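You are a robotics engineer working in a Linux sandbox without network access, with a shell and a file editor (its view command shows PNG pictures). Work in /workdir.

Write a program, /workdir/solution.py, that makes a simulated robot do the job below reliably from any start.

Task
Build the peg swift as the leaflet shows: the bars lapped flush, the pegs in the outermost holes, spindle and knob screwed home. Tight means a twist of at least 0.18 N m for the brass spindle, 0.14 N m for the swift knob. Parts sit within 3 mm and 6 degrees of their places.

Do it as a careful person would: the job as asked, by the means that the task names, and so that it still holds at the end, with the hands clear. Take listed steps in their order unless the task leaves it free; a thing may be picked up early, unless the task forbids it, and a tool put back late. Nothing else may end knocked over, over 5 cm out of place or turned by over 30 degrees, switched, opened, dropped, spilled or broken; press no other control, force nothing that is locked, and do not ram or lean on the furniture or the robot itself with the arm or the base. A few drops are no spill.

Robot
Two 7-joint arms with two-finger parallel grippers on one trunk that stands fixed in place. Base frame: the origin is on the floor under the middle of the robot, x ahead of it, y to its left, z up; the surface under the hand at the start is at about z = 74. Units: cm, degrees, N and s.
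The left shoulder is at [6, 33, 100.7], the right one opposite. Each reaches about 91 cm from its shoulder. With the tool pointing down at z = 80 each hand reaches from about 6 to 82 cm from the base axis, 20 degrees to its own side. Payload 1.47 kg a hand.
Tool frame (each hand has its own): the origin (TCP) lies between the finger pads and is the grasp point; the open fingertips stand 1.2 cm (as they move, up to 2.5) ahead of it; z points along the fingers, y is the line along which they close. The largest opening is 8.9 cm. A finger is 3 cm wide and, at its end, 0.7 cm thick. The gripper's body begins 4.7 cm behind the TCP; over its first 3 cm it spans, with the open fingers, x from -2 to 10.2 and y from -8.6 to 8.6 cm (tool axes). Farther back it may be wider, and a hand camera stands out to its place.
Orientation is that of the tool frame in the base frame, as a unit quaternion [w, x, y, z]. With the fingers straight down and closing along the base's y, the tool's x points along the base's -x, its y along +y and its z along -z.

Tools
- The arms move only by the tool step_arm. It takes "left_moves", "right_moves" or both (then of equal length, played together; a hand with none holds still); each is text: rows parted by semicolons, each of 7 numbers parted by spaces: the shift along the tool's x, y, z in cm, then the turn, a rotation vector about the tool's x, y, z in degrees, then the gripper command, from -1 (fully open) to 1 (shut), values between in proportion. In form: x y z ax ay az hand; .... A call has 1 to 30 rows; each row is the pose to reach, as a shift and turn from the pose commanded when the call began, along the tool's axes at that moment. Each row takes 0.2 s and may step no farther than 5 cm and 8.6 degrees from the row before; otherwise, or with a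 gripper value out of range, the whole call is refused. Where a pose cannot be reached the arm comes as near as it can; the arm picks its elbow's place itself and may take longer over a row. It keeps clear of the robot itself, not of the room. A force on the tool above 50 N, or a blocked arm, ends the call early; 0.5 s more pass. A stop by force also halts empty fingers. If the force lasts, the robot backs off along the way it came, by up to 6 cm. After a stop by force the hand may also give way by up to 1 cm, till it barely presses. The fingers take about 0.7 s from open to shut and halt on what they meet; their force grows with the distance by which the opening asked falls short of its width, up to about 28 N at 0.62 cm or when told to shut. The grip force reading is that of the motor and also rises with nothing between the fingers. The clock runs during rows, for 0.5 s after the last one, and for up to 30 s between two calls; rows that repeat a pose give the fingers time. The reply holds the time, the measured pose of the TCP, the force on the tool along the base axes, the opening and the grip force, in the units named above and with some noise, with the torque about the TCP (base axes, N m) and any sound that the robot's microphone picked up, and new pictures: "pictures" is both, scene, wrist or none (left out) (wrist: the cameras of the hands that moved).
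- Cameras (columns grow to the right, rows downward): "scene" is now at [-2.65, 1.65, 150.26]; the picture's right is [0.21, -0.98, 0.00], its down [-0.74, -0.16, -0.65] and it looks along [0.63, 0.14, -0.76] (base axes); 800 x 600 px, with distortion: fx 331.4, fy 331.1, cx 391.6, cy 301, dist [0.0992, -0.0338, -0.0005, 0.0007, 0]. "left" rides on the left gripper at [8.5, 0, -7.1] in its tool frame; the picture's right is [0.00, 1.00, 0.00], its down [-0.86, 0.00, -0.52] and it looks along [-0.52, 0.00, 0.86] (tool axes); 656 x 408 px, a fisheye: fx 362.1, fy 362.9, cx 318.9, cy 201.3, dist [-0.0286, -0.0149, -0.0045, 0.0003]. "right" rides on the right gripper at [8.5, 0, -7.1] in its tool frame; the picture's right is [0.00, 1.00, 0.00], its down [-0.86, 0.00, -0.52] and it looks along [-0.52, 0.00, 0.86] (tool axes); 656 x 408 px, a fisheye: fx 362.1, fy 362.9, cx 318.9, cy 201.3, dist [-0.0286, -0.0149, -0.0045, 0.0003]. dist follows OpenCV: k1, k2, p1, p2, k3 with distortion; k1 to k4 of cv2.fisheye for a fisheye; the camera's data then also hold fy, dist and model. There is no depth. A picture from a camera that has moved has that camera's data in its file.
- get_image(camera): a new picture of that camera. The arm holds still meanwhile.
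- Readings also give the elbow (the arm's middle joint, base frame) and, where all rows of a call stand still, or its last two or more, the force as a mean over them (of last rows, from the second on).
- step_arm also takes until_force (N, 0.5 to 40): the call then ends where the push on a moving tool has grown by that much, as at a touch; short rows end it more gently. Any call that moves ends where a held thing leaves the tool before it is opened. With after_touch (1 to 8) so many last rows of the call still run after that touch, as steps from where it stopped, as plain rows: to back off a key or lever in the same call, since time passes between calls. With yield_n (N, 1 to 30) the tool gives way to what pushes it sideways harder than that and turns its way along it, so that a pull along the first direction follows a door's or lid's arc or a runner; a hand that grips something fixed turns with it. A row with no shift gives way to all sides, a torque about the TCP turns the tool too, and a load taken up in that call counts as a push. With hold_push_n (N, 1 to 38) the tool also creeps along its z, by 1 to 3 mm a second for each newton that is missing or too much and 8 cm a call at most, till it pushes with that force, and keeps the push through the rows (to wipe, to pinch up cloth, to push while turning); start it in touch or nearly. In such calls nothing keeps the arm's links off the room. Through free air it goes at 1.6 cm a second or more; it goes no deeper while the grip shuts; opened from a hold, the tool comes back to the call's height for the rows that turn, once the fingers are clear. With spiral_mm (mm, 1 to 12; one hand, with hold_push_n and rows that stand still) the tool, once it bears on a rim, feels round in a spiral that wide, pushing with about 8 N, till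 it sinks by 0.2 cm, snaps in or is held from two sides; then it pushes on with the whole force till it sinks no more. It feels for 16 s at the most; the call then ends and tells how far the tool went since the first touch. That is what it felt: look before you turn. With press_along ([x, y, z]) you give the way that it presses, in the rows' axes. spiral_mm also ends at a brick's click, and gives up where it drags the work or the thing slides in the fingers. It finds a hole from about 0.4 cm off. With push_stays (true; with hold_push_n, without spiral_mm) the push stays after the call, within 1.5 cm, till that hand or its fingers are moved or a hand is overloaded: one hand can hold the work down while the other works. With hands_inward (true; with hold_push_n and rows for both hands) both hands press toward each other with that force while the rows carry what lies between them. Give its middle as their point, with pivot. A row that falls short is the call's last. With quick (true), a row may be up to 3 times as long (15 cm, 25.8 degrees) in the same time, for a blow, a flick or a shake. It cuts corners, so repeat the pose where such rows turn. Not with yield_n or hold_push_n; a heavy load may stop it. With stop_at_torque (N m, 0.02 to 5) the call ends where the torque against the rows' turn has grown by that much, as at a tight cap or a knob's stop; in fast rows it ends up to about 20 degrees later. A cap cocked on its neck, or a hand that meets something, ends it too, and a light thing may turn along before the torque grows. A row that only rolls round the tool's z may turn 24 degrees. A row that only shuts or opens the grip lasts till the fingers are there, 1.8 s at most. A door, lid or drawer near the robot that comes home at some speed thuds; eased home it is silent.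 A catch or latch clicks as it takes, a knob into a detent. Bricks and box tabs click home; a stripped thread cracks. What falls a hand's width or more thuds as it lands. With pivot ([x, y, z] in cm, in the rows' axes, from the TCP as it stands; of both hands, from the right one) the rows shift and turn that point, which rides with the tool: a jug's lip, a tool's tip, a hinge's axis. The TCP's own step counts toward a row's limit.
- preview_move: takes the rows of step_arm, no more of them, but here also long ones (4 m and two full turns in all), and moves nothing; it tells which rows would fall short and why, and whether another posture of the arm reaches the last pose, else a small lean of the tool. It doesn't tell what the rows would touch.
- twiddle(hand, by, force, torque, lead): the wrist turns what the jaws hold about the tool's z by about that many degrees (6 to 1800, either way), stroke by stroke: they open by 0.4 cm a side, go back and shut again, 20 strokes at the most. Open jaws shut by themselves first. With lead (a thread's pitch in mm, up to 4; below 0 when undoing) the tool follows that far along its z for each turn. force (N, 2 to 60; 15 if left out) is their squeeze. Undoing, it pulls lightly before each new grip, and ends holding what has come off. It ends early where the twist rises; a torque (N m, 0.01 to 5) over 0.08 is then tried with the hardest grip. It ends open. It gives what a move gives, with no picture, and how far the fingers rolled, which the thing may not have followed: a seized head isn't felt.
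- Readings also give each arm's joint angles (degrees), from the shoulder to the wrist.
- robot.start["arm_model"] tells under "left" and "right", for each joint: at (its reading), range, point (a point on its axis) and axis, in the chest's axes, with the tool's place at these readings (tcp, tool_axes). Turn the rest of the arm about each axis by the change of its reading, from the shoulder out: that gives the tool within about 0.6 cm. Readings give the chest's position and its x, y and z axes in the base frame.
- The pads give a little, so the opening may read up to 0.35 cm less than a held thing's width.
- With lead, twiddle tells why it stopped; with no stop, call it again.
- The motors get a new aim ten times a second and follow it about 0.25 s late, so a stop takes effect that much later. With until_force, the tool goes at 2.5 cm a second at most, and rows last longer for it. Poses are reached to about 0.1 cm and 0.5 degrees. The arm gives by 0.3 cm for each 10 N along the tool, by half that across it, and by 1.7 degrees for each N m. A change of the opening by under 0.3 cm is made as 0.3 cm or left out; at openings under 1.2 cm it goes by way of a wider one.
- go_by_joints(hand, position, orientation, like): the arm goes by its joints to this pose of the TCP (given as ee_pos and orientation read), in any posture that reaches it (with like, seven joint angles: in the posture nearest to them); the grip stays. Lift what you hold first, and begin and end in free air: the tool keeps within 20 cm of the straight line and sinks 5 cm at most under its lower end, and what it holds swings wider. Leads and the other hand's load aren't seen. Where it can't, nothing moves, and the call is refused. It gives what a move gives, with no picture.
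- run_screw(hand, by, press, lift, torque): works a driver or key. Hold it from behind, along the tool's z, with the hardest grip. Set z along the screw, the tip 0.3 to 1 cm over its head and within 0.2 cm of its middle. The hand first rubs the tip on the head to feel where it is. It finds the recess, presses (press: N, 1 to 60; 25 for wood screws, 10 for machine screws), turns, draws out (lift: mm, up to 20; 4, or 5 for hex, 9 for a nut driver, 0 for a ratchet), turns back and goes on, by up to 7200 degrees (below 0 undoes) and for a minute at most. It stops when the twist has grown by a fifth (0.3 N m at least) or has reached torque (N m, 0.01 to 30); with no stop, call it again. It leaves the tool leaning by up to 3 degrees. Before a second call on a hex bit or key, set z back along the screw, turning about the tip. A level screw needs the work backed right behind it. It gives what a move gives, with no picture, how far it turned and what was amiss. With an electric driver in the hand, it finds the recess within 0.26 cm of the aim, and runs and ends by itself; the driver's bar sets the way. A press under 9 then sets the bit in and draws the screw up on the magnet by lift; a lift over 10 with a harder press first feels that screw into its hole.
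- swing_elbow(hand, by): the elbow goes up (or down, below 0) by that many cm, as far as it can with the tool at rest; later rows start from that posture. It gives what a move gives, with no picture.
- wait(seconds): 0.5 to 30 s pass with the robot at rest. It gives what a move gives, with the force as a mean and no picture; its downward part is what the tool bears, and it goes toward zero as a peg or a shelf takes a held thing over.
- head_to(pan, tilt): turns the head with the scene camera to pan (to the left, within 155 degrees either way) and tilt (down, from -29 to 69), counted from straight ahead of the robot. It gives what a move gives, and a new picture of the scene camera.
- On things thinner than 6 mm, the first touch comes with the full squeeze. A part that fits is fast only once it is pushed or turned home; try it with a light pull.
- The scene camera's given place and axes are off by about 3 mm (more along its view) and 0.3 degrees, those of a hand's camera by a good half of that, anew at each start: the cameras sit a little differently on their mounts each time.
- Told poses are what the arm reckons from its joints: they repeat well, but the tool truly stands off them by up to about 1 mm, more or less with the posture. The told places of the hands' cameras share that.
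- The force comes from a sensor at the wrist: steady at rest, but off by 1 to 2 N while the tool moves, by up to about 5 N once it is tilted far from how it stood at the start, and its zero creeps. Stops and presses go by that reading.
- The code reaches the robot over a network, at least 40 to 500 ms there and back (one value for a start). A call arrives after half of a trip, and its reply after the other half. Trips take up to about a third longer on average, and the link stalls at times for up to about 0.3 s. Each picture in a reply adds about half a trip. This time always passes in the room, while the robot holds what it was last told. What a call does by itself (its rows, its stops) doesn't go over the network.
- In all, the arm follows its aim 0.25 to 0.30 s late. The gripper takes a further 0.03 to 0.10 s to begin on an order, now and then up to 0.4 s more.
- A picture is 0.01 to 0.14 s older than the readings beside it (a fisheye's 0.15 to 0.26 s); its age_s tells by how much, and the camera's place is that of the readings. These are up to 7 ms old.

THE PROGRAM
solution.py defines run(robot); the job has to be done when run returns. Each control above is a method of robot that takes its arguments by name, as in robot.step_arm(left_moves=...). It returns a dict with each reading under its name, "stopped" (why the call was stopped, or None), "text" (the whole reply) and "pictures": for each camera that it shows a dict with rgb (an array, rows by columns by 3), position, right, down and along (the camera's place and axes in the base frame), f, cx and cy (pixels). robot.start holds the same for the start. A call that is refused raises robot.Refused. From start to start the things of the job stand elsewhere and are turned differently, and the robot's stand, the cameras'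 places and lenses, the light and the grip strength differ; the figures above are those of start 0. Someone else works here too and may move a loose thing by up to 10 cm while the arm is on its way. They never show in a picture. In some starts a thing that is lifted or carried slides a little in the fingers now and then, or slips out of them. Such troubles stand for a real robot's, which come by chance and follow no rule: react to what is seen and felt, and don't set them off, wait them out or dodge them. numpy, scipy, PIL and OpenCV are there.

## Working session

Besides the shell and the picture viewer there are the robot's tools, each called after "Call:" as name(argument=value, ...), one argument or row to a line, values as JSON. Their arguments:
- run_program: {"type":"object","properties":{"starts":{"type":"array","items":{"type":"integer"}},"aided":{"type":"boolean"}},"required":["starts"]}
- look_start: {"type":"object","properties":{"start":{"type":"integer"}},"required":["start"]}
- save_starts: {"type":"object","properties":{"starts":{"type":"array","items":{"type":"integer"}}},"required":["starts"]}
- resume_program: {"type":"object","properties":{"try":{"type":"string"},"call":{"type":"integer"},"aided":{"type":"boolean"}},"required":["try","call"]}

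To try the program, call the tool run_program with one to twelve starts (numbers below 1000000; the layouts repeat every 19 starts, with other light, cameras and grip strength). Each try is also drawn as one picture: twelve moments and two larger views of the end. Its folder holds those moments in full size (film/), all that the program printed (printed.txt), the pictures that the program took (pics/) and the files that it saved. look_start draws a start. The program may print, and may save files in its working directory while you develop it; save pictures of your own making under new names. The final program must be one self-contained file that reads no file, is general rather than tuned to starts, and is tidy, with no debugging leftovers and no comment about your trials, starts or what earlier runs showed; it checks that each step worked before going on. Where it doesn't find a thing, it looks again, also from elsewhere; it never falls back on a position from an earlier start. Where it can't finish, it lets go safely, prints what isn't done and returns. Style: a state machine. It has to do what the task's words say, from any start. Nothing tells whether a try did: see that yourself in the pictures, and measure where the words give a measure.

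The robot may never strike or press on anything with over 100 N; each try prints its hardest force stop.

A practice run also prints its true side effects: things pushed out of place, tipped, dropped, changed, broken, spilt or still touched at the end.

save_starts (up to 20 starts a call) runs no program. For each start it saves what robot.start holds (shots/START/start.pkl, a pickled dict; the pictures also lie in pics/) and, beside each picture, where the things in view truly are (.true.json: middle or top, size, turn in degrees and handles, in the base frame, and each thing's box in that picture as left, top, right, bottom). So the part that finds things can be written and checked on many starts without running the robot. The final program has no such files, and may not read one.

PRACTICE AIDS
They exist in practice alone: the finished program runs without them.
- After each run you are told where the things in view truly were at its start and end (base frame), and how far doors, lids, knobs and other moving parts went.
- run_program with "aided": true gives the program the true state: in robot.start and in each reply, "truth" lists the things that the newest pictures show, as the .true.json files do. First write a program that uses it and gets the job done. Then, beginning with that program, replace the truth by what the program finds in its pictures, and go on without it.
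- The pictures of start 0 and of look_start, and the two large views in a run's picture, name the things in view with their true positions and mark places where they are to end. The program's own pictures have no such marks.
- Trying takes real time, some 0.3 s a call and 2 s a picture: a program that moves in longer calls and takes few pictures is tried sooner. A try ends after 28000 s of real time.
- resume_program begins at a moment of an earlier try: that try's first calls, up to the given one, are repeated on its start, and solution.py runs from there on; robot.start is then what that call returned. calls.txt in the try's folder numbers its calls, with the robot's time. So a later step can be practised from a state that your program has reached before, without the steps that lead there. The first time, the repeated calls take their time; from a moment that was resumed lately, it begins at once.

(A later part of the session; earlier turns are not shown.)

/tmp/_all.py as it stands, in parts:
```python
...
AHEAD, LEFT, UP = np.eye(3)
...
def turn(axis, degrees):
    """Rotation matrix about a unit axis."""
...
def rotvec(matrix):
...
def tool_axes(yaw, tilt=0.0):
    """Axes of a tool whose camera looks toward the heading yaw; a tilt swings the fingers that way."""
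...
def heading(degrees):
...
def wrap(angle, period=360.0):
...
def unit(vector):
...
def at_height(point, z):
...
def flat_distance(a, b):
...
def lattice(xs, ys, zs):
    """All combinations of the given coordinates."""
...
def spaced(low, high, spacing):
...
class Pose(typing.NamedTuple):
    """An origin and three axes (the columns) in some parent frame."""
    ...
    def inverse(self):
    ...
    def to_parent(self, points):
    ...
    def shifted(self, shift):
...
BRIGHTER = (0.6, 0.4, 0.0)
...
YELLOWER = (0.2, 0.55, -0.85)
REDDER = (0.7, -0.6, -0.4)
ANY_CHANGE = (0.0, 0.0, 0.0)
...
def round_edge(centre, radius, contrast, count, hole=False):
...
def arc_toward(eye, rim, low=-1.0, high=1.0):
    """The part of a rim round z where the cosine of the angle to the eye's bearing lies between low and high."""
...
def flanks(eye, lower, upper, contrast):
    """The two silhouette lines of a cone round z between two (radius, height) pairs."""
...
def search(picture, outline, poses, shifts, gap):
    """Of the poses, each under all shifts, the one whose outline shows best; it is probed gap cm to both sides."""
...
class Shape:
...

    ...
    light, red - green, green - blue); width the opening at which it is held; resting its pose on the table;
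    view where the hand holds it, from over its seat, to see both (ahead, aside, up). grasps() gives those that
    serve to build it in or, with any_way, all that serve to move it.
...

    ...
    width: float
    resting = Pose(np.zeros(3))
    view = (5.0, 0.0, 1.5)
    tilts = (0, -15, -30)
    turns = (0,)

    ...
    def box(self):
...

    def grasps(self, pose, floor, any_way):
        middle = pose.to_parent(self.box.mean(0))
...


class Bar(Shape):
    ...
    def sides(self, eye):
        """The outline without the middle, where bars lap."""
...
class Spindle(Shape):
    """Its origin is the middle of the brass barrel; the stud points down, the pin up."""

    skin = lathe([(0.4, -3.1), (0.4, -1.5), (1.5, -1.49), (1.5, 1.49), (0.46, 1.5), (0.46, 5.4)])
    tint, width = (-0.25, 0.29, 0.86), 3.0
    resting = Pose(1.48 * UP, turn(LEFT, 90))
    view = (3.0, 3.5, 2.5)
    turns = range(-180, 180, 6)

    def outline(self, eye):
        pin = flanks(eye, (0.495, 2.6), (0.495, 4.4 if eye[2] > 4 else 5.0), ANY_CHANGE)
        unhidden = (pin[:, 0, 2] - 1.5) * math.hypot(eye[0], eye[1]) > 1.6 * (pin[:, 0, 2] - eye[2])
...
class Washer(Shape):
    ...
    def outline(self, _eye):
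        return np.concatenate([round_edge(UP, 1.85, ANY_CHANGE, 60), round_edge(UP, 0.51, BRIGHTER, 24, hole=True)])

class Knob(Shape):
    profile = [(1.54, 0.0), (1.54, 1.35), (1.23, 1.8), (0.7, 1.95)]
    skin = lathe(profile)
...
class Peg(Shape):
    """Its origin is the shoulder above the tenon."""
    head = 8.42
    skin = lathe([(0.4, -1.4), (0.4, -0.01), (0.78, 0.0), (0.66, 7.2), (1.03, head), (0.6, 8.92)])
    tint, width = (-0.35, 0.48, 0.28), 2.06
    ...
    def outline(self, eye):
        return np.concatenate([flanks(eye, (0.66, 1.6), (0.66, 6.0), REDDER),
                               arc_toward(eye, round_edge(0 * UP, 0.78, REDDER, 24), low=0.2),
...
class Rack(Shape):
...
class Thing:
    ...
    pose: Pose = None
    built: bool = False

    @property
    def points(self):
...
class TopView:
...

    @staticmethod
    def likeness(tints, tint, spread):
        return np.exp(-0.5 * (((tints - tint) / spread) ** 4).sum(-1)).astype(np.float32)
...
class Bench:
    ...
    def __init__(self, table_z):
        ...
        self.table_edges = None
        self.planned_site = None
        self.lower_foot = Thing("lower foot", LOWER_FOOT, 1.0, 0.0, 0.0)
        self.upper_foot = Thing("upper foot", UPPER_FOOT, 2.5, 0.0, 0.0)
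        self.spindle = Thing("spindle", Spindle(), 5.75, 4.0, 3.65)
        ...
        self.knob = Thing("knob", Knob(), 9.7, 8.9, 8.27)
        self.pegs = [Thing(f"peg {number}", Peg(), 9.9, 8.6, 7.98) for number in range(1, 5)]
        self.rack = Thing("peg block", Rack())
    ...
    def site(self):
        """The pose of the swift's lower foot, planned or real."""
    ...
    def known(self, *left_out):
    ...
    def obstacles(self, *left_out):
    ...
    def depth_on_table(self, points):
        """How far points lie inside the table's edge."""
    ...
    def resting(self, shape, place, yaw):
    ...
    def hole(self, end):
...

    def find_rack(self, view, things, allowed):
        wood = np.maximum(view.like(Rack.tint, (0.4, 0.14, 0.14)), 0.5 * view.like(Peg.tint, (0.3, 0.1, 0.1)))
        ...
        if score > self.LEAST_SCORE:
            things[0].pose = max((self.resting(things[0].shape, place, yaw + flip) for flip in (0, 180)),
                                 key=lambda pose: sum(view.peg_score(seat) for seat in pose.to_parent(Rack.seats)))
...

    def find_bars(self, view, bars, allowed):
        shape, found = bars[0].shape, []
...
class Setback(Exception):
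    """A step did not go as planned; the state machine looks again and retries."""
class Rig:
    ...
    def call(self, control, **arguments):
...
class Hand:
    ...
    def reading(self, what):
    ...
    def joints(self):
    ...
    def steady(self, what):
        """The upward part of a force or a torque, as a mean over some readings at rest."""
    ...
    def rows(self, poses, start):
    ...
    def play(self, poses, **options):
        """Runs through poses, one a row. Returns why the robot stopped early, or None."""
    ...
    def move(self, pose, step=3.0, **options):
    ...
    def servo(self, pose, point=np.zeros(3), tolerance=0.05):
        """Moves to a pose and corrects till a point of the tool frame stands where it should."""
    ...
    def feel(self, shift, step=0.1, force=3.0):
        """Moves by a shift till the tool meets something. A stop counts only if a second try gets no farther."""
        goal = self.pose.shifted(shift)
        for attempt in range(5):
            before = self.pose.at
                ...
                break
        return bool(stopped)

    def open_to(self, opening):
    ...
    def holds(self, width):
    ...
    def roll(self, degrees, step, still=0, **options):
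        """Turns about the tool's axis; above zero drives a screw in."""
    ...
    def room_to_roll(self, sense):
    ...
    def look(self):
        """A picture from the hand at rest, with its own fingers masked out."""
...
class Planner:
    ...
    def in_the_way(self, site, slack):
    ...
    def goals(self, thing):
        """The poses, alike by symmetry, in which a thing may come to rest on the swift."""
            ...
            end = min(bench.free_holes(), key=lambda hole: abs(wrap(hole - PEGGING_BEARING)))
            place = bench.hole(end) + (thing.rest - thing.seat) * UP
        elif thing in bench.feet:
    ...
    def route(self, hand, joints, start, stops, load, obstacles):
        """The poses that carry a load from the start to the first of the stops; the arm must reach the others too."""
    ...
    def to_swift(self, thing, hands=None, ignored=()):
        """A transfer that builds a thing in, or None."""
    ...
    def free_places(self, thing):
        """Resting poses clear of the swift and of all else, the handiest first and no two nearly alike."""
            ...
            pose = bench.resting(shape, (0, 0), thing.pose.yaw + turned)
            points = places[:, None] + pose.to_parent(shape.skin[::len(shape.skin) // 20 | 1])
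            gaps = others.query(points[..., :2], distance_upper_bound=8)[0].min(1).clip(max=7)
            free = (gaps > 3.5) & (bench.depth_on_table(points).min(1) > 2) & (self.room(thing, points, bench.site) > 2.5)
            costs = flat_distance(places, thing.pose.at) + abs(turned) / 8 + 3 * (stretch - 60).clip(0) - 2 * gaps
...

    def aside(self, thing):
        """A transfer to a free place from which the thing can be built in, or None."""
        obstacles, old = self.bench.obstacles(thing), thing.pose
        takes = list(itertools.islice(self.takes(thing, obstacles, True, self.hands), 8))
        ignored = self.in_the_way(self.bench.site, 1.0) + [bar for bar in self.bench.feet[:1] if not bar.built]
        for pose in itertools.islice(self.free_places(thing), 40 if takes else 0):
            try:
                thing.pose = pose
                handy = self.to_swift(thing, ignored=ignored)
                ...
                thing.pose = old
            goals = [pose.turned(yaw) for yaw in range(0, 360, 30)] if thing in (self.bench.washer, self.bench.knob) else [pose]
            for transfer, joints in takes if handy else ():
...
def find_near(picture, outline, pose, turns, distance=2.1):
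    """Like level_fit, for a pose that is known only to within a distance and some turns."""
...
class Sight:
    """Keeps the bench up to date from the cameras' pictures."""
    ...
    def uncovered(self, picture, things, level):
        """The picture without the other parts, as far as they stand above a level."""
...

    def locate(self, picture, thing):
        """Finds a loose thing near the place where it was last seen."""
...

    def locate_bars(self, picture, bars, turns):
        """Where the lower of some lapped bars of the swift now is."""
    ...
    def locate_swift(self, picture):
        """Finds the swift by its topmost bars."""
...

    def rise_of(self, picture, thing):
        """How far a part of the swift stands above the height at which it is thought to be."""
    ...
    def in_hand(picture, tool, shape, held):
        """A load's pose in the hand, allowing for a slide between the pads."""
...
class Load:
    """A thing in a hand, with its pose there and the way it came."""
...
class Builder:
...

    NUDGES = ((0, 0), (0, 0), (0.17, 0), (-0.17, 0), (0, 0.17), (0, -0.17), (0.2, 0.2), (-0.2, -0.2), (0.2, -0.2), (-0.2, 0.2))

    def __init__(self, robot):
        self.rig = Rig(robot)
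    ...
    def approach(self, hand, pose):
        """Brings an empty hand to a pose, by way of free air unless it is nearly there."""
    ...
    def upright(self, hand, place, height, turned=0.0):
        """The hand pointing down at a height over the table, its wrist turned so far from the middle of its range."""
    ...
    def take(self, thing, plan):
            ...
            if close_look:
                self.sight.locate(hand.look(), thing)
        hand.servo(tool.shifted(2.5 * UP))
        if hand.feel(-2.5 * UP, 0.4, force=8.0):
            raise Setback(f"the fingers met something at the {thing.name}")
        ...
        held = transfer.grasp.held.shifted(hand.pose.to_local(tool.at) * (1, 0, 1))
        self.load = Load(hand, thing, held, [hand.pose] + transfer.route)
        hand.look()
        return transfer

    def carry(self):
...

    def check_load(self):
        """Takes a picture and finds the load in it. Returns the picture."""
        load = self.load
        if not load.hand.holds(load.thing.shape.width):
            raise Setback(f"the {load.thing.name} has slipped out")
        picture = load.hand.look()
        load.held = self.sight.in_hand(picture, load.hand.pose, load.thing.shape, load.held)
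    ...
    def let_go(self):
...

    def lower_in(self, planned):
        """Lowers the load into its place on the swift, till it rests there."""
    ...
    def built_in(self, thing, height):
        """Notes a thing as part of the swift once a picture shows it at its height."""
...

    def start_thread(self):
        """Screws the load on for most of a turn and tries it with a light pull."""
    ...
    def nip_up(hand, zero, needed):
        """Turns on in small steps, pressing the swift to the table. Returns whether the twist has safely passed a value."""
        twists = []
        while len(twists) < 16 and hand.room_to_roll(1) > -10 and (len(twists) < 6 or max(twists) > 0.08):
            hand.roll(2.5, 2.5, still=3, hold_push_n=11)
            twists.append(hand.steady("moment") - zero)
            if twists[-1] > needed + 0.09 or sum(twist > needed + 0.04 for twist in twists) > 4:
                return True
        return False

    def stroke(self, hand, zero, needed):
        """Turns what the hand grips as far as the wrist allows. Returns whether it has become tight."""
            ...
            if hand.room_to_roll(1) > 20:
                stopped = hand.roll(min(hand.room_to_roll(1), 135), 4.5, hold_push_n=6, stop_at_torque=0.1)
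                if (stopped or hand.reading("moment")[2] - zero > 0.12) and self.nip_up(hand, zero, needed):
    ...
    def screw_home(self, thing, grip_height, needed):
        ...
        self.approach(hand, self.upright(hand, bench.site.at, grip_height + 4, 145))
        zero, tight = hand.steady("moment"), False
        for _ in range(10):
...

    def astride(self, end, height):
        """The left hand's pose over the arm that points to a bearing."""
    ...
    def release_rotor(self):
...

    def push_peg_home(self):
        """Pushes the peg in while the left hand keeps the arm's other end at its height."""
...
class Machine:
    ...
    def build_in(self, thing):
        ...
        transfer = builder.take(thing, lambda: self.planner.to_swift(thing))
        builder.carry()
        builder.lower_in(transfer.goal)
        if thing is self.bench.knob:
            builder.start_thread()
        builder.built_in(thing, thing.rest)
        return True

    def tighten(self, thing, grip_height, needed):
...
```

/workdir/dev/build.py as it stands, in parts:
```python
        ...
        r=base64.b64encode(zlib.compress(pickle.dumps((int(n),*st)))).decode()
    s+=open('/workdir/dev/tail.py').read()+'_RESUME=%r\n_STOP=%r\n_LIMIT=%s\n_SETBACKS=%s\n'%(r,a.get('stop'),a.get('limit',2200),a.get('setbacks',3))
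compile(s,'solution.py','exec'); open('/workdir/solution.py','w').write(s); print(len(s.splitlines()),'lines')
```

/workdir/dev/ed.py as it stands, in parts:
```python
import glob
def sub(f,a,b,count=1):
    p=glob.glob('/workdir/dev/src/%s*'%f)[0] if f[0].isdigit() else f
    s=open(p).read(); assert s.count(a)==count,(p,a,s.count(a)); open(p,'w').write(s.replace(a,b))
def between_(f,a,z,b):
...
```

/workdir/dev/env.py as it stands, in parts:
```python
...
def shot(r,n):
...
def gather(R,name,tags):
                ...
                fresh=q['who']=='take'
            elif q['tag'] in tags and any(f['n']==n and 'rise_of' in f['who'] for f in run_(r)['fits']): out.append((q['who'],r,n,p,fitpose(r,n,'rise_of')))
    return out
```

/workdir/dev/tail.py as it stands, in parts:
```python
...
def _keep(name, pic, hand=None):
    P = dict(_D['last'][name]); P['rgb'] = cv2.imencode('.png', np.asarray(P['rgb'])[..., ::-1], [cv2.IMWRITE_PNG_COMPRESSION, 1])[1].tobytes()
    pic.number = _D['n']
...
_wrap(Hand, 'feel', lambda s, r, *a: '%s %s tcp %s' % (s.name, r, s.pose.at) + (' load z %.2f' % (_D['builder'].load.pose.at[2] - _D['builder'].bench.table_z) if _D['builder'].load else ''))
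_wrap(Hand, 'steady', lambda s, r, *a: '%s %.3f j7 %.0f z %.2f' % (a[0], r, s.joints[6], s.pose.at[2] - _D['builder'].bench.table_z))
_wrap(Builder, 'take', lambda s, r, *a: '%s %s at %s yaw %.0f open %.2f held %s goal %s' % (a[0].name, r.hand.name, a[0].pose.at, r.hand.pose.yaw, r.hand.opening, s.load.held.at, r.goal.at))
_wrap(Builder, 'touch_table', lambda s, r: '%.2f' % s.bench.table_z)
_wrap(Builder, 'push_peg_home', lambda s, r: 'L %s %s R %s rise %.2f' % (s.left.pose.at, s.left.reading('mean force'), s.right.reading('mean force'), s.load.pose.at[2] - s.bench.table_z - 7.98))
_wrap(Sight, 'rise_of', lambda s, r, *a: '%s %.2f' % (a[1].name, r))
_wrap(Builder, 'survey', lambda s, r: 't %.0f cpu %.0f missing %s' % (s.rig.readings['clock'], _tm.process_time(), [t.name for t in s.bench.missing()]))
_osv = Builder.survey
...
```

```bash
cd /workdir && python - <<'E'
exec(open('/workdir/dev/ed.py').read())
# ---- shapes
sub('30','''(1.5, 1.49), (0.46, 1.5), (0.46, 5.4)])''','''(1.5, 1.49), (0.5, 1.5), (0.5, 5.2)])''')
sub('30','[(0.4, -3.1), (0.4, -1.5)','[(0.4, -2.95), (0.4, -1.5)')
between_('30','        pin = flanks(eye, (0.495','    def grasps','''        pin = np.concatenate([flanks(eye, (0.498, 1.8), (0.498, 4.2), ANY_CHANGE), flanks(eye, (0.39, 4.7), (0.39, 5.1), ANY_CHANGE)])
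        unhidden = (pin[:, 0, 2] - 1.5) * math.hypot(eye[0], eye[1]) > 1.6 * (pin[:, 0, 2] - eye[2])
        parts = [pin[unhidden], flanks(eye, (1.45, -1.2), (1.45, 1.2), YELLOWER)]
        for end in (1.49, -1.49):
            if eye[2] / end > 1.5:
                parts += [arc_toward(eye, round_edge(end * UP, 1.4, YELLOWER, 60), -0.85, -0.15),
                          arc_toward(eye, round_edge(end * UP, 1.4, ANY_CHANGE, 60), low=0.3)]
            else:
                parts.append(arc_toward(eye, round_edge(end * UP, 1.43, ANY_CHANGE, 60), low=0.3))
        if eye[2] > 5.5:
            parts += [arc_toward(eye, round_edge(1.49 * UP, 0.498, ANY_CHANGE, 24), low=0.3),
                      arc_toward(eye, round_edge(5.12 * UP, 0.315, ANY_CHANGE, 24), high=-0.6)]
        return np.concatenate(parts)

''')
sub('30','round_edge(UP, 1.85, ANY_CHANGE, 60), round_edge(UP, 0.51, BRIGHTER','round_edge(UP, 1.84, ANY_CHANGE, 60), round_edge(UP, 0.535, BRIGHTER')
sub('30','[(1.54, 0.0), (1.54, 1.35), (1.23, 1.8), (0.7, 1.95)]','[(1.54, 0.0), (1.58, 1.32), (1.29, 1.87), (0.7, 2.1)]')
sub('30','[(0.4, -1.4), (0.4, -0.01), (0.78, 0.0), (0.66, 7.2)','[(0.42, -1.45), (0.42, -0.01), (0.83, 0.0), (0.68, 7.2)')
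between_('30','        return np.concatenate([flanks(eye, (0.66, 1.6)','    def grasps','''        return np.concatenate([flanks(eye, (0.68, 1.8), (0.68, 6.0), REDDER),
                               arc_toward(eye, round_edge(-1.45 * UP, 0.42, REDDER, 24), low=0.6),
                               arc_toward(eye, round_edge(0 * UP, 0.83, REDDER, 32), 0.1, 0.9),
                               arc_toward(eye, round_edge(self.head * UP, 1.03, REDDER, 40), -0.6, 0.3),
                               round_edge(8.92 * UP, 0.6, ANY_CHANGE, 30)])

''')
sub('30','''    built: bool = False
''','''    built: bool = False
    racked: bool = False
''')
# ---- survey
sub('35','Peg(), 9.9, 8.6, 7.98) for','Peg(), 9.9, 7.98, 7.98, racked=True) for')
sub('35','''        self.planned_site = None
''','''        self.planned_site = None
        self.rack_yaw = None
''')
between_('35','            things[0].pose = max((self.resting(things[0].shape, place, yaw + flip)','    def find_bars','''            poses = [self.resting(self.rack.shape, place, yaw + flip) for flip in (0, 180)]
            if self.rack_yaw is None:
                self.rack_yaw = max(poses, key=lambda pose: sum(map(view.peg_score, pose.to_parent(Rack.seats)))).yaw
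            self.rack.pose = min(poses, key=lambda pose: abs(wrap(pose.yaw - self.rack_yaw)))

    def find_pegs(self, view, pegs, allowed):
        for peg in pegs:
            if peg.racked and self.rack.pose:
                peg.pose = Pose(self.rack.pose.to_parent(Rack.seats[self.pegs.index(peg)]))

''')
sub('35','def find_rack(self, view, things, allowed)','def find_rack(self, view, _things, allowed)')
# ---- hand
sub('40','''        goal = self.pose.shifted(shift)
        for attempt''','''        goal, zero = self.pose.shifted(shift), self.reading("contact_force")
        for attempt''')
sub('40','''        return bool(stopped)
''','''        return bool(stopped) or (zero - self.reading("contact_force")) @ unit(shift) > force

    def wiggle(self, radius):
        """Rubs round in a spiral under a light downward push, so that a load which rests on a rim slips in."""
        start, radii = self.pose, radius * np.r_[np.linspace(0.3, 1, 14), np.ones(11), 0.6, 0.3, 0, 0]
        self.play([start.shifted(size * heading(30 * row)) for row, size in enumerate(radii)],
                  hold_push_n=3, press_along=(-UP @ start.axes).tolist())
''')
# ---- planner
sub('50','shape.skin[::len(shape.skin) // 20 | 1]','shape.skin[::len(shape.skin) // 200 * 10 + 3]')
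sub('50','(bench.depth_on_table(points).min(1) > 2)','(bench.depth_on_table(points).min(1) > shape.roaming)')
sub('30','''    view where the hand holds it,''','''    roaming the room it needs to the table's edge; view where the hand holds it,''')
sub('30','''    resting = Pose(np.zeros(3))
''','''    resting = Pose(np.zeros(3))
    roaming = 2.0
''')
sub('30','''    resting = Pose(1.48 * UP, turn(LEFT, 90))
''','''    resting = Pose(1.48 * UP, turn(LEFT, 90))
    roaming = 6.0
''')
sub('50','''            place = bench.hole(end) + (thing.rest - thing.seat) * UP''','''            place = bench.hole(end)''')
sub('50','''        obstacles, old = self.bench.obstacles(thing), thing.pose
''','''        obstacles = self.bench.obstacles(thing)
''')
between_('50','        ignored = self.in_the_way(self.bench.site, 1.0) + [bar','            goals = [pose.turned','''        for pose in itertools.islice(self.free_places(thing), 40 if takes else 0):
            handy = all(self.is_handy(thing, pose.turned(turned).shifted(0.7 * AHEAD)) for turned in (-5, 5))
''')
sub('50','''    def aside(self, thing):''','''    def is_handy(self, thing, pose):
        """Whether a thing could be built in from a pose, once the site is cleared."""
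        ignored = self.in_the_way(self.bench.site, 1.0) + [bar for bar in self.bench.feet[:1] if not bar.built]
        old, thing.pose = thing.pose, pose
        try:
            return self.to_swift(thing, ignored=ignored) is not None
        finally:
            thing.pose = old

    def aside(self, thing):''')
# ---- sight
between_('60','    def locate(self, picture, thing):','    def locate_bars','''    def locate(self, picture, thing, grip):
        """Finds a loose thing near the place where it was last seen, and with it the bars beside the grip."""
        pose, share = find_near(picture, thing.shape.outline, thing.pose, thing.shape.turns)
        if share < self.LEAST_SHARE:
            raise Setback(f"the {thing.name} is not where it was")
        thing.pose = pose
        for bar in self.bench.known(thing):
            if isinstance(bar.shape, Bar) and not bar.built and flat_distance(bar.points, grip).min() < 7:
                pose, share = find_near(picture, bar.shape.outline, bar.pose, bar.shape.turns, 1.2)
                bar.pose = pose if share > 0.6 else bar.pose

''')
between_('60','    def rise_of(self','    @staticmethod\n    def in_hand','''    def is_seated(self, picture, thing):
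        """Whether a part of the swift shows at the height at which it is thought to be."""
        try:
            self.locate_swift(picture)
        except Setback:
            return False
        picture = self.uncovered(picture, [thing], thing.points[:, 2].max() + 0.3)
        start = search(picture, thing.shape.outline, [thing.pose], lattice((0,), (0,), spaced(-0.4, 2.4, 0.1)), 0.15)
        pose, share = level_fit([picture], thing.shape.outline, start, (0.04, 0.04, 0.5, 1.0), (4, 2, 2))
        return share > self.LEAST_SHARE and -0.45 < pose.at[2] - thing.pose.at[2] < 0.3

''')
# ---- builder
sub('60','''    NUDGES = ((0, 0), (0, 0), (0.17, 0), (-0.17, 0), (0, 0.17), (0, -0.17), (0.2, 0.2), (-0.2, -0.2), (0.2, -0.2), (-0.2, 0.2))

''','')
sub('60','self.sight.locate(hand.look(), thing)','self.sight.locate(hand.look(), thing, tool.at)')
sub('60','hand.feel(-2.5 * UP, 0.4, force=8.0)','hand.feel(-2.5 * UP, 0.3, force=4.0)')
sub('60','''        self.load = Load(hand, thing, held, [hand.pose] + transfer.route)
        hand.look()
''','''        self.load = Load(hand, thing, held, [hand.pose] + transfer.route)
''')
between_('60','    def lower_in(self','    def start_thread','''    def aim(self, planned, nudge=np.zeros(3)):
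        """Looks at the load and the swift, and brings the load just over its place."""
        load = self.load
        hand, thing = load.hand, load.thing
        self.sight.locate_swift(self.check_load())
        goal = min(self.planner.goals(thing), key=lambda goal: abs(wrap(goal.yaw - planned.yaw)))
        place = goal.shifted((thing.entry - thing.rest) * UP + nudge) @ load.held.inverse()
        hand.move(place.shifted(UP))
        hand.servo(place, load.held.to_parent(thing.shape.box[0, 2] * UP))

    def back_off(self):
        """Lifts the load off the swift, to where the hand looked at both."""
        load = self.load
        lift = self.bench.table_z + load.thing.entry + 1.0 - load.pose.at[2]
        load.hand.move(load.hand.pose.shifted(lift * UP), step=0.5)
        load.hand.move(load.route[-1])

    def shortfall(self):
        """How far the load is above the height at which it should come to rest."""
        return self.load.pose.at[2] - self.bench.table_z - self.load.thing.rest

    def lower_in(self, planned):
        """Lowers the load into its place on the swift, till it rests there."""
        hand = self.load.hand
        for _ in range(4):
            self.aim(planned)
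            for radius in (0.15, 0.22, 0.32, None):
                touched = hand.feel(-max(self.shortfall() + 0.6, 0.3) * UP)
                self.check_grip()
                if touched and abs(self.shortfall()) < 0.3:
                    return
                if radius is None or self.shortfall() < 0:
                    break
                hand.wiggle(radius)
            self.back_off()
        raise Setback(f"the {self.load.thing.name} does not go into its place")

    def leave_in_place(self):
        """Lets go of the load, which now belongs to the swift."""
        thing = self.load.thing
        self.let_go()
        thing.pose = min(self.planner.goals(thing), key=lambda goal: abs(wrap(goal.yaw - thing.pose.yaw)))
        thing.built = True

    def looks_seated(self, hand, thing):
        """Whether a part shows at its height on the swift, from where the hand is or else from other sides."""
        for turned in (-70, 70):
            if self.sight.is_seated(hand.look(), thing):
                return True
            self.approach(hand, self.upright(hand, thing.pose.at, max(thing.points[:, 2].max() - self.bench.table_z + 4, 13), turned))
        return self.sight.is_seated(hand.look(), thing)

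''')
sub('60','''    def check_load(self):
        """Takes a picture and finds the load in it. Returns the picture."""
        load = self.load
        if not load.hand.holds(load.thing.shape.width):
            raise Setback(f"the {load.thing.name} has slipped out")
''','''    def check_grip(self):
        if not self.load.hand.holds(self.load.thing.shape.width):
            raise Setback(f"the {self.load.thing.name} has slipped out")

    def check_load(self):
        """Takes a picture and finds the load in it. Returns the picture."""
        load = self.load
        self.check_grip()
''')
between_('60','        twists = []\n','    def stroke','''        twists = []
        while len(twists) < 20 and hand.room_to_roll(1) > -10 and (len(twists) < 6 or max(twists) > 0.1):
            hand.roll(2.5, 2.5, still=3, hold_push_n=5)
            twists.append(hand.reading("moment")[2] - zero)
            if (np.array(twists) > needed + 0.11).sum() >= 2 or (np.array(twists) > needed + 0.05).sum() >= 8:
                return True
        return False

''')
sub('60','4.5, hold_push_n=6, stop_at_torque=0.1)','4.5, hold_push_n=5, stop_at_torque=0.1)')
between_('60','        zero, tight = hand.steady("moment"), False','    def astride','''        zero = hand.steady("moment")
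        for _ in range(10):
            self.sight.locate_swift(hand.look())
            hand.servo(Pose(at_height(bench.site.at, bench.table_z + grip_height), tool_axes(hand.pose.yaw)), tolerance=0.08)
            hand.open_to(0)
            if not hand.holds(thing.shape.width):
                raise Setback(f"the fingers missed the {thing.name}")
            tight = self.stroke(hand, zero, needed)
            hand.open_to(opening)
            hand.move(hand.pose.shifted(4 * UP), step=2.0)
            if tight:
                break
            hand.roll(-hand.room_to_roll(-1), 20)
        else:
            raise Setback(f"the {thing.name} does not get tight")
        thing.pose = Pose(at_height(thing.pose.at, bench.table_z + thing.seat), thing.pose.axes)
        if not self.looks_seated(hand, thing):
            raise Setback(f"the {thing.name} is tight but not home")

''')
between_('60','    def push_peg_home(self):',None,'''    def lift_both(self, left_by, right_by):
        moves = [hand.rows([hand.pose.shifted(by * UP)] * 4, hand.pose) for hand, by in zip(self.hands, (left_by, right_by))]
        self.rig.call("step_arm", **moves[0], **moves[1])

    def push_peg(self):
        """Pushes the peg down while the left hand keeps the arm level. Returns whether it went home."""
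        left, right = self.hands
        level, zero = left.pose.at[2], right.steady("contact_force")
        lowered = give = force = 0.0
        for _ in range(20):
            self.lift_both(-give, -0.3 if force < 2 else -0.15)
            self.check_grip()
            lowered, give = lowered + give, left.pose.at[2] - level
            force, gap = right.reading("mean force")[2] - zero, self.shortfall() + 1.4 * give
            if force > (4 if gap > 1.0 else 17 if gap > 0.15 else 10) or gap < -0.7:
                break
        self.lift_both(lowered, 0.03 * force)
        return gap < 0.5

    def plug_in(self, planned):
        """Sets the peg in its hole; if it lands on the rim, the next tries aim a little to each side."""
        for tries in range(8):
            self.aim(planned, 0.1 * heading(60 * tries) * (tries > 1))
            if self.push_peg():
                return
            self.back_off()
        raise Setback(f"{self.load.thing.name} does not go into its hole")
''')
sub('70','''        builder.built_in(thing, thing.rest)
        return True
''','''        builder.leave_in_place()
        self.inspect(transfer.hand, thing)
        return True

    def inspect(self, hand, thing):
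        if not self.builder.looks_seated(hand, thing):
            thing.built = False
            raise Setback(f"the {thing.name} does not sit in its place")
''')
sub('70','''        builder.carry()
        builder.lower_in(transfer.goal)
        builder.push_peg_home()
        builder.built_in(peg, peg.seat)
        builder.release_rotor()
''','''        peg.racked = False
        builder.carry()
        builder.plug_in(transfer.goal)
        builder.leave_in_place()
        builder.release_rotor()
        self.inspect(transfer.hand, peg)
''')
t='/workdir/dev/tail.py'
sub(t,"cv2.imencode('.png', np.asarray(P['rgb'])[..., ::-1], [cv2.IMWRITE_PNG_COMPRESSION, 1])","cv2.imencode('.jpg', np.asarray(P['rgb'])[..., ::-1], [cv2.IMWRITE_JPEG_QUALITY, 96, cv2.IMWRITE_JPEG_SAMPLING_FACTOR, cv2.IMWRITE_JPEG_SAMPLING_FACTOR_444])")
s=open(t).read().split('\n'); s=[l for l in s if "'push_peg_home'" not in l and "'rise_of'" not in l and "'steady'" not in l]
i=[k for k,l in enumerate(s) if l.startswith("_wrap(Builder, 'survey'")][0]
s[i:i]=["""_wrap(Builder, 'lift_both', lambda s, r, *a: 'by %.2f %.2f L z %.2f %s R %s short %.2f' % (*a, s.left.pose.at[2], s.left.reading('mean force'), s.right.reading('mean force'), s.shortfall()))""",
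"""_wrap(Sight, 'is_seated', lambda s, r, *a: '%s %s rise %.2f' % (a[1].name, r, _D['fits'][-1]['pose'][0][2] - a[1].pose.at[2]))""",
"""_wrap(Hand, 'roll', lambda s, r, *a: a[0] > 0 and '%.0f M %.2f j7 %.0f z %.2f' % (a[0], s.reading('moment')[2], s.joints[6], s.pose.at[2] - _D['builder'].bench.table_z))""",
"""_wrap(Hand, 'wiggle', lambda s, r, *a: '%.2f short %.2f F %s' % (a[0], _D['builder'].shortfall(), s.reading('contact_force')))"""]
open(t,'w').write('\n'.join(s))
E
cat > /tmp/d4.py <<'E'
exec(open('/workdir/dev/env.py').read())
R=['028_start0','028_start8','028_start11','027']
for name,shape,tags in (('spindle',Spindle(),('SPINDLE','TIGHTEN_SPINDLE')),('knob',Knob(),('KNOB','TIGHTEN_KNOB')),('washer',Washer(),('WASHER',)),('peg',Peg(),())):
    for kind,r,n,p,po in sorted(gather(R,name,tags),key=lambda g:g[0]):
        if kind=='lying':
            q,sh=find_near(p,shape.outline,po.shifted(np.array([.7,-.6,0])).turned(47),shape.turns); print(name,kind,n,'%.2f'%sh,q.at-po.at,'%.1f'%wrap(q.yaw-po.yaw))
        elif kind=='held':
            h=Sight.in_hand(p,p.tool,shape,p.held); tip=shape.box[0,2]*UP; print(name,kind,n,h.at-p.held.at,'tip',p.tool.axes@(h.to_parent(tip)-p.held.to_parent(tip)),rotvec(h.axes@p.held.axes.T))
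        elif kind!='shut':
            _,b=shot(r,n); t=getattr(b,name); t.built=True
            if kind=='screw_home': t.pose=Pose(at_height(t.pose.at,b.table_z+t.seat))
            S=Sight(None,b,[]); lf=level_fit; L=[]
            def level_fit(*a,**k): L.append(lf(*a,**k)); return L[-1]
            print(name,kind,n,S.is_seated(p,t),L[-1][0].at-t.pose.at,'%.2f'%L[-1][1]); level_fit=lf
E
python /tmp/d4.py; cat dev/t_plan.py
```

```text
spindle built_in 220 True [ 0.05 -0.04  0.06] 0.69
spindle built_in 198 True [0.03 0.   0.1 ] 0.75
spindle built_in 218 True [ 0.03 -0.05  0.02] 0.75
spindle built_in 183 True [0.04 0.04 0.1 ] 0.80
spindle held 114 [ 0.01  0.   -0.01] tip [-0.01 -0.01  0.03] [ 0.   -0.47 -0.14]
spindle held 201 [-0.07 -0.    0.14] tip [ 0.08 -0.   -0.13] [-0.01 -0.23 -0.18]
spindle held 161 [ 0.01 -0.02 -0.04] tip [ 0.02 -0.01  0.03] [ 0.   -0.13  0.57]
spindle held 188 [-0.09  0.01  0.08] tip [ 0.01 -0.01 -0.12] [-0.   -0.46 -0.08]
spindle held 178 [ 0.02  0.03 -0.12] tip [-0.03 -0.02  0.11] [-0.    0.29 -0.07]
spindle held 207 [-0.04 -0.02  0.  ] tip [-0.03  0.01 -0.04] [-0.01 -0.27 -0.23]
spindle held 148 [-0.06  0.01 -0.02] tip [-0.06 -0.01  0.03] [-0.   0.2 -0.8]
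spindle held 175 [-0.03 -0.01 -0.  ] tip [-0.03  0.   -0.02] [-0.   -0.32 -0.11]
spindle lying 103 0.81 [ 0.   -0.01  0.  ] -0.1
spindle lying 191 0.90 [-0.01  0.01 -0.01] -0.1
spindle lying 149 0.94 [ 0.02  0.01 -0.  ] -0.1
spindle lying 174 0.87 [ 0.01  0.   -0.02] -0.1
spindle lying 164 0.69 [-0.01 -0.01  0.  ] -0.7
spindle lying 193 0.90 [ 0.   -0.   -0.01] -0.0
spindle lying 132 0.86 [ 0.01  0.01 -0.  ] 0.2
spindle lying 161 0.90 [-0.   -0.   -0.01] 0.0
spindle screw_home 384 True [0.01 0.05 0.05] 0.91
spindle screw_home 397 True [-0.02  0.01 -0.03] 0.80
knob built_in 516 True [ 0.04  0.07 -0.2 ] 0.92
knob built_in 532 True [-0.01  0.   -0.14] 0.95
knob held 503 [ 0.   -0.01 -0.03] tip [-0.01  0.01  0.03] [ 0.02 -0.26  0.  ]
knob held 520 [-0.05  0.01 -0.01] tip [-0.03 -0.04  0.01] [ 0.   -0.22 -0.  ]
knob lying 489 1.00 [-0.02  0.01 -0.  ] 46.9
knob lying 507 1.00 [0.02 0.01 0.  ] 47.0
knob screw_home 700 True [ 0.01 -0.04 -0.16] 0.83
washer built_in 414 True [0.1  0.14 0.2 ] 0.91
washer built_in 438 True [0.08 0.03 0.06] 0.89
washer held 59 [-0.06  0.01  0.05] tip [-0.06  0.01 -0.05] [ 0.01  0.63 -0.  ]
washer held 406 [-0.08 -0.    0.04] tip [-0.07 -0.05 -0.04] [-0.09  0.26  0.  ]
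washer held 421 [-0.03  0.01  0.02] tip [-0.01 -0.03 -0.02] [-0.17  0.6   0.01]
washer lying 45 0.89 [-0.    0.01  0.01] 47.0
washer lying 392 0.98 [0.   0.   0.01] 47.0
washer lying 405 0.95 [ 0.   -0.    0.01] 47.1
peg held 737 [-0.06 -0.03 -0.05] tip [-0.06  0.01  0.05] [ 0.21  0.02 -0.  ]
peg lying 723 0.91 [-0.01 -0.   -0.  ] 47.0
exec(open('/workdir/dev/env.py').read())
B=pickle.load(open('/workdir/dev/benches.pkl','rb'))
def mk(i):
    b=Bench(74.0); b.table_edges=B[i][1]
    for t,p in zip(b.things,B[i][0]): t.pose=Pose(*p)
    rig=Rig(types.SimpleNamespace(start=startof(i))); return b,Planner(b,[Hand(rig,'left'),Hand(rig,'right')])
def tilt(p): return math.degrees(math.acos(min(1,-p.axes[2,2])))
def desc(th,t):
    g=th.pose@t.grasp.tool; e=t.goal@t.grasp.held.inverse()
    return '%s:%s y%.0f t%.0f o%.1f>(%.0f,%.0f) y%.0f n%d'%(th.name,t.hand.name[0],wrap(g.yaw),tilt(g),t.opening-th.shape.width,*t.goal.at[:2],wrap(e.yaw),len(t.route))
def plot(im,b,col):
    f=lambda p:np.stack([(90-p[...,1])*3.6,(112-p[...,0])*3.6],-1)
    for t in b.known(): cv2.polylines(im,[cv2.convexHull(f(t.points).astype(np.int32))],True,col,1)
    for e in b.table_edges[:0]: pass
    return f
def sim(i,perturb=None,verbose=True):
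    b,P=mk(i); t0=time.time(); log=[]; im=np.full((290,600,3),255,np.uint8); ok=True; slow=0
    if perturb: perturb(b)
    f=plot(im,b,(170,170,170))
    im[::2,::2][np.abs(b.depth_on_table(np.stack(np.meshgrid(112-np.arange(0,290,2)/3.6,90-np.arange(0,600,2)/3.6,indexing='ij'),-1)))<.3]=0
    def shift(th):
        t=P.aside(th)
        if t is None: return False
        log.append('  SHIFT '+desc(th,t)); th.pose=t.goal; return True
    for th in b.parts+b.pegs:
        for k in range(12):
            t1=time.time()
            if not b.lower_foot.built: b.planned_site=P.choose_site()
            way=P.in_the_way(b.site,0.0 if b.lower_foot.built else 1.0)
            if any(shift(w) for w in way+P.out_of_reach()): slow=max(slow,time.time()-t1); continue
            if way:
                log.append('STUCK '+str([w.name for w in way])); ok=False; break
            if th is b.lower_foot: plot(im,b,(0,0,255))
            if th in b.pegs:
                d=min((h-PEGGING_BEARING+30)%360-30 for h in b.free_holes()); b.turn_rotor(-d)
                for th2 in sorted([p for p in b.pegs if not p.built],key=lambda p:flat_distance(p.pose.at,P.hands[1].chain.shoulder)):
                    t=P.to_swift(th2,P.hands[1:])
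                    if t: th.pose,th2.pose=th2.pose,th.pose; break
            else: t=P.to_swift(th)
            slow=max(slow,time.time()-t1)
            if t:
                log.append('  '+desc(th,t)); th.pose=t.goal.shifted((th.seat-th.rest)*UP); th.built=True; break
            if th in b.pegs or not shift(th): log.append('NOPLAN '+th.name); ok=False; break
        else: ok=False; log.append('LOOP')
        if not ok: break
    plot(im,b,(255,0,0)); cv2.circle(im,tuple(f(b.site.at).astype(int).tolist()),int(21.2*3.6),(0,160,0))
    print(i,'ok' if ok else 'FAIL '+log[-1],'site',b.site.at[:2],round(b.site.yaw),'shifts',[l.split(':')[0][8:] for l in log if 'SHIFT' in l],'%.0fs max %.0f'%(time.time()-t0,slow),flush=True)
    if verbose: print('\n'.join(log))
    return im
if __name__=='__main__':
    ids=[int(a) for a in sys.argv[1:]] or range(19)
    mont([sim(i,verbose=len(ids)<4) for i in ids],3,'/tmp/a.png',list(ids))
```

```bash
cd /workdir && python - <<'E'
exec(open('/workdir/dev/ed.py').read())
sub('60','thing.pose.at[2] < 0.3\n','thing.pose.at[2] < 0.35\n')
E
(OMP_NUM_THREADS=1 python dev/t_plan.py 0 1 2 3 4 5 6 7 8 9 > /tmp/p1.txt &  OMP_NUM_THREADS=1 python dev/t_plan.py 10 11 12 13 14 15 16 17 18 > /tmp/p2.txt; wait); cat /tmp/p1.txt /tmp/p2.txt; python dev/build.py limit=2500
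```

```text
0 ok site [59.5  8. ] 15 shifts ['washer', 'upper arm', 'spindle'] 4s max 1
1 ok site [55.   6.5] -165 shifts ['lower arm', 'upper arm', 'knob', 'lower foot'] 5s max 1
2 ok site [56.5  2. ] -180 shifts ['upper arm', 'knob'] 3s max 1
3 ok site [55.  2.] 45 shifts ['lower arm', 'upper arm', 'spindle'] 4s max 1
4 ok site [58.   3.5] 45 shifts ['upper arm', 'knob', 'upper foot', 'spindle'] 5s max 1
5 ok site [61.  -2.5] 30 shifts ['upper arm'] 2s max 1
6 ok site [61.   0.5] 45 shifts ['spindle', 'lower arm', 'upper arm', 'upper foot', 'knob', 'spindle', 'knob'] 7s max 1
7 ok site [53.5  8. ] -135 shifts ['upper foot', 'lower arm', 'upper arm'] 4s max 1
8 ok site [55.  -2.5] 45 shifts ['upper arm'] 2s max 1
9 ok site [55. 14.] -180 shifts ['upper arm', 'knob', 'spindle'] 4s max 1
10 ok site [56.5 12.5] -180 shifts ['upper arm', 'knob'] 2s max 1
11 ok site [58.  2.] -135 shifts ['lower arm', 'upper arm'] 3s max 1
12 ok site [52. -7.] 45 shifts ['spindle', 'knob', 'spindle'] 4s max 2
13 ok site [58.   0.5] 15 shifts ['upper arm', 'spindle', 'knob'] 4s max 2
14 ok site [59.5  0.5] 15 shifts ['upper arm', 'knob', 'spindle'] 4s max 2
15 ok site [58.  8.] 0 shifts ['upper arm', 'spindle', 'knob'] 4s max 1
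16 ok site [55.   3.5] -165 shifts ['spindle', 'upper arm', 'knob'] 4s max 1
17 ok site [58.   0.5] 0 shifts ['upper arm', 'knob', 'spindle', 'washer'] 5s max 2
18 ok site [61. -1.] 30 shifts ['upper arm', 'knob', 'spindle'] 4s max 1
2027 lines
```

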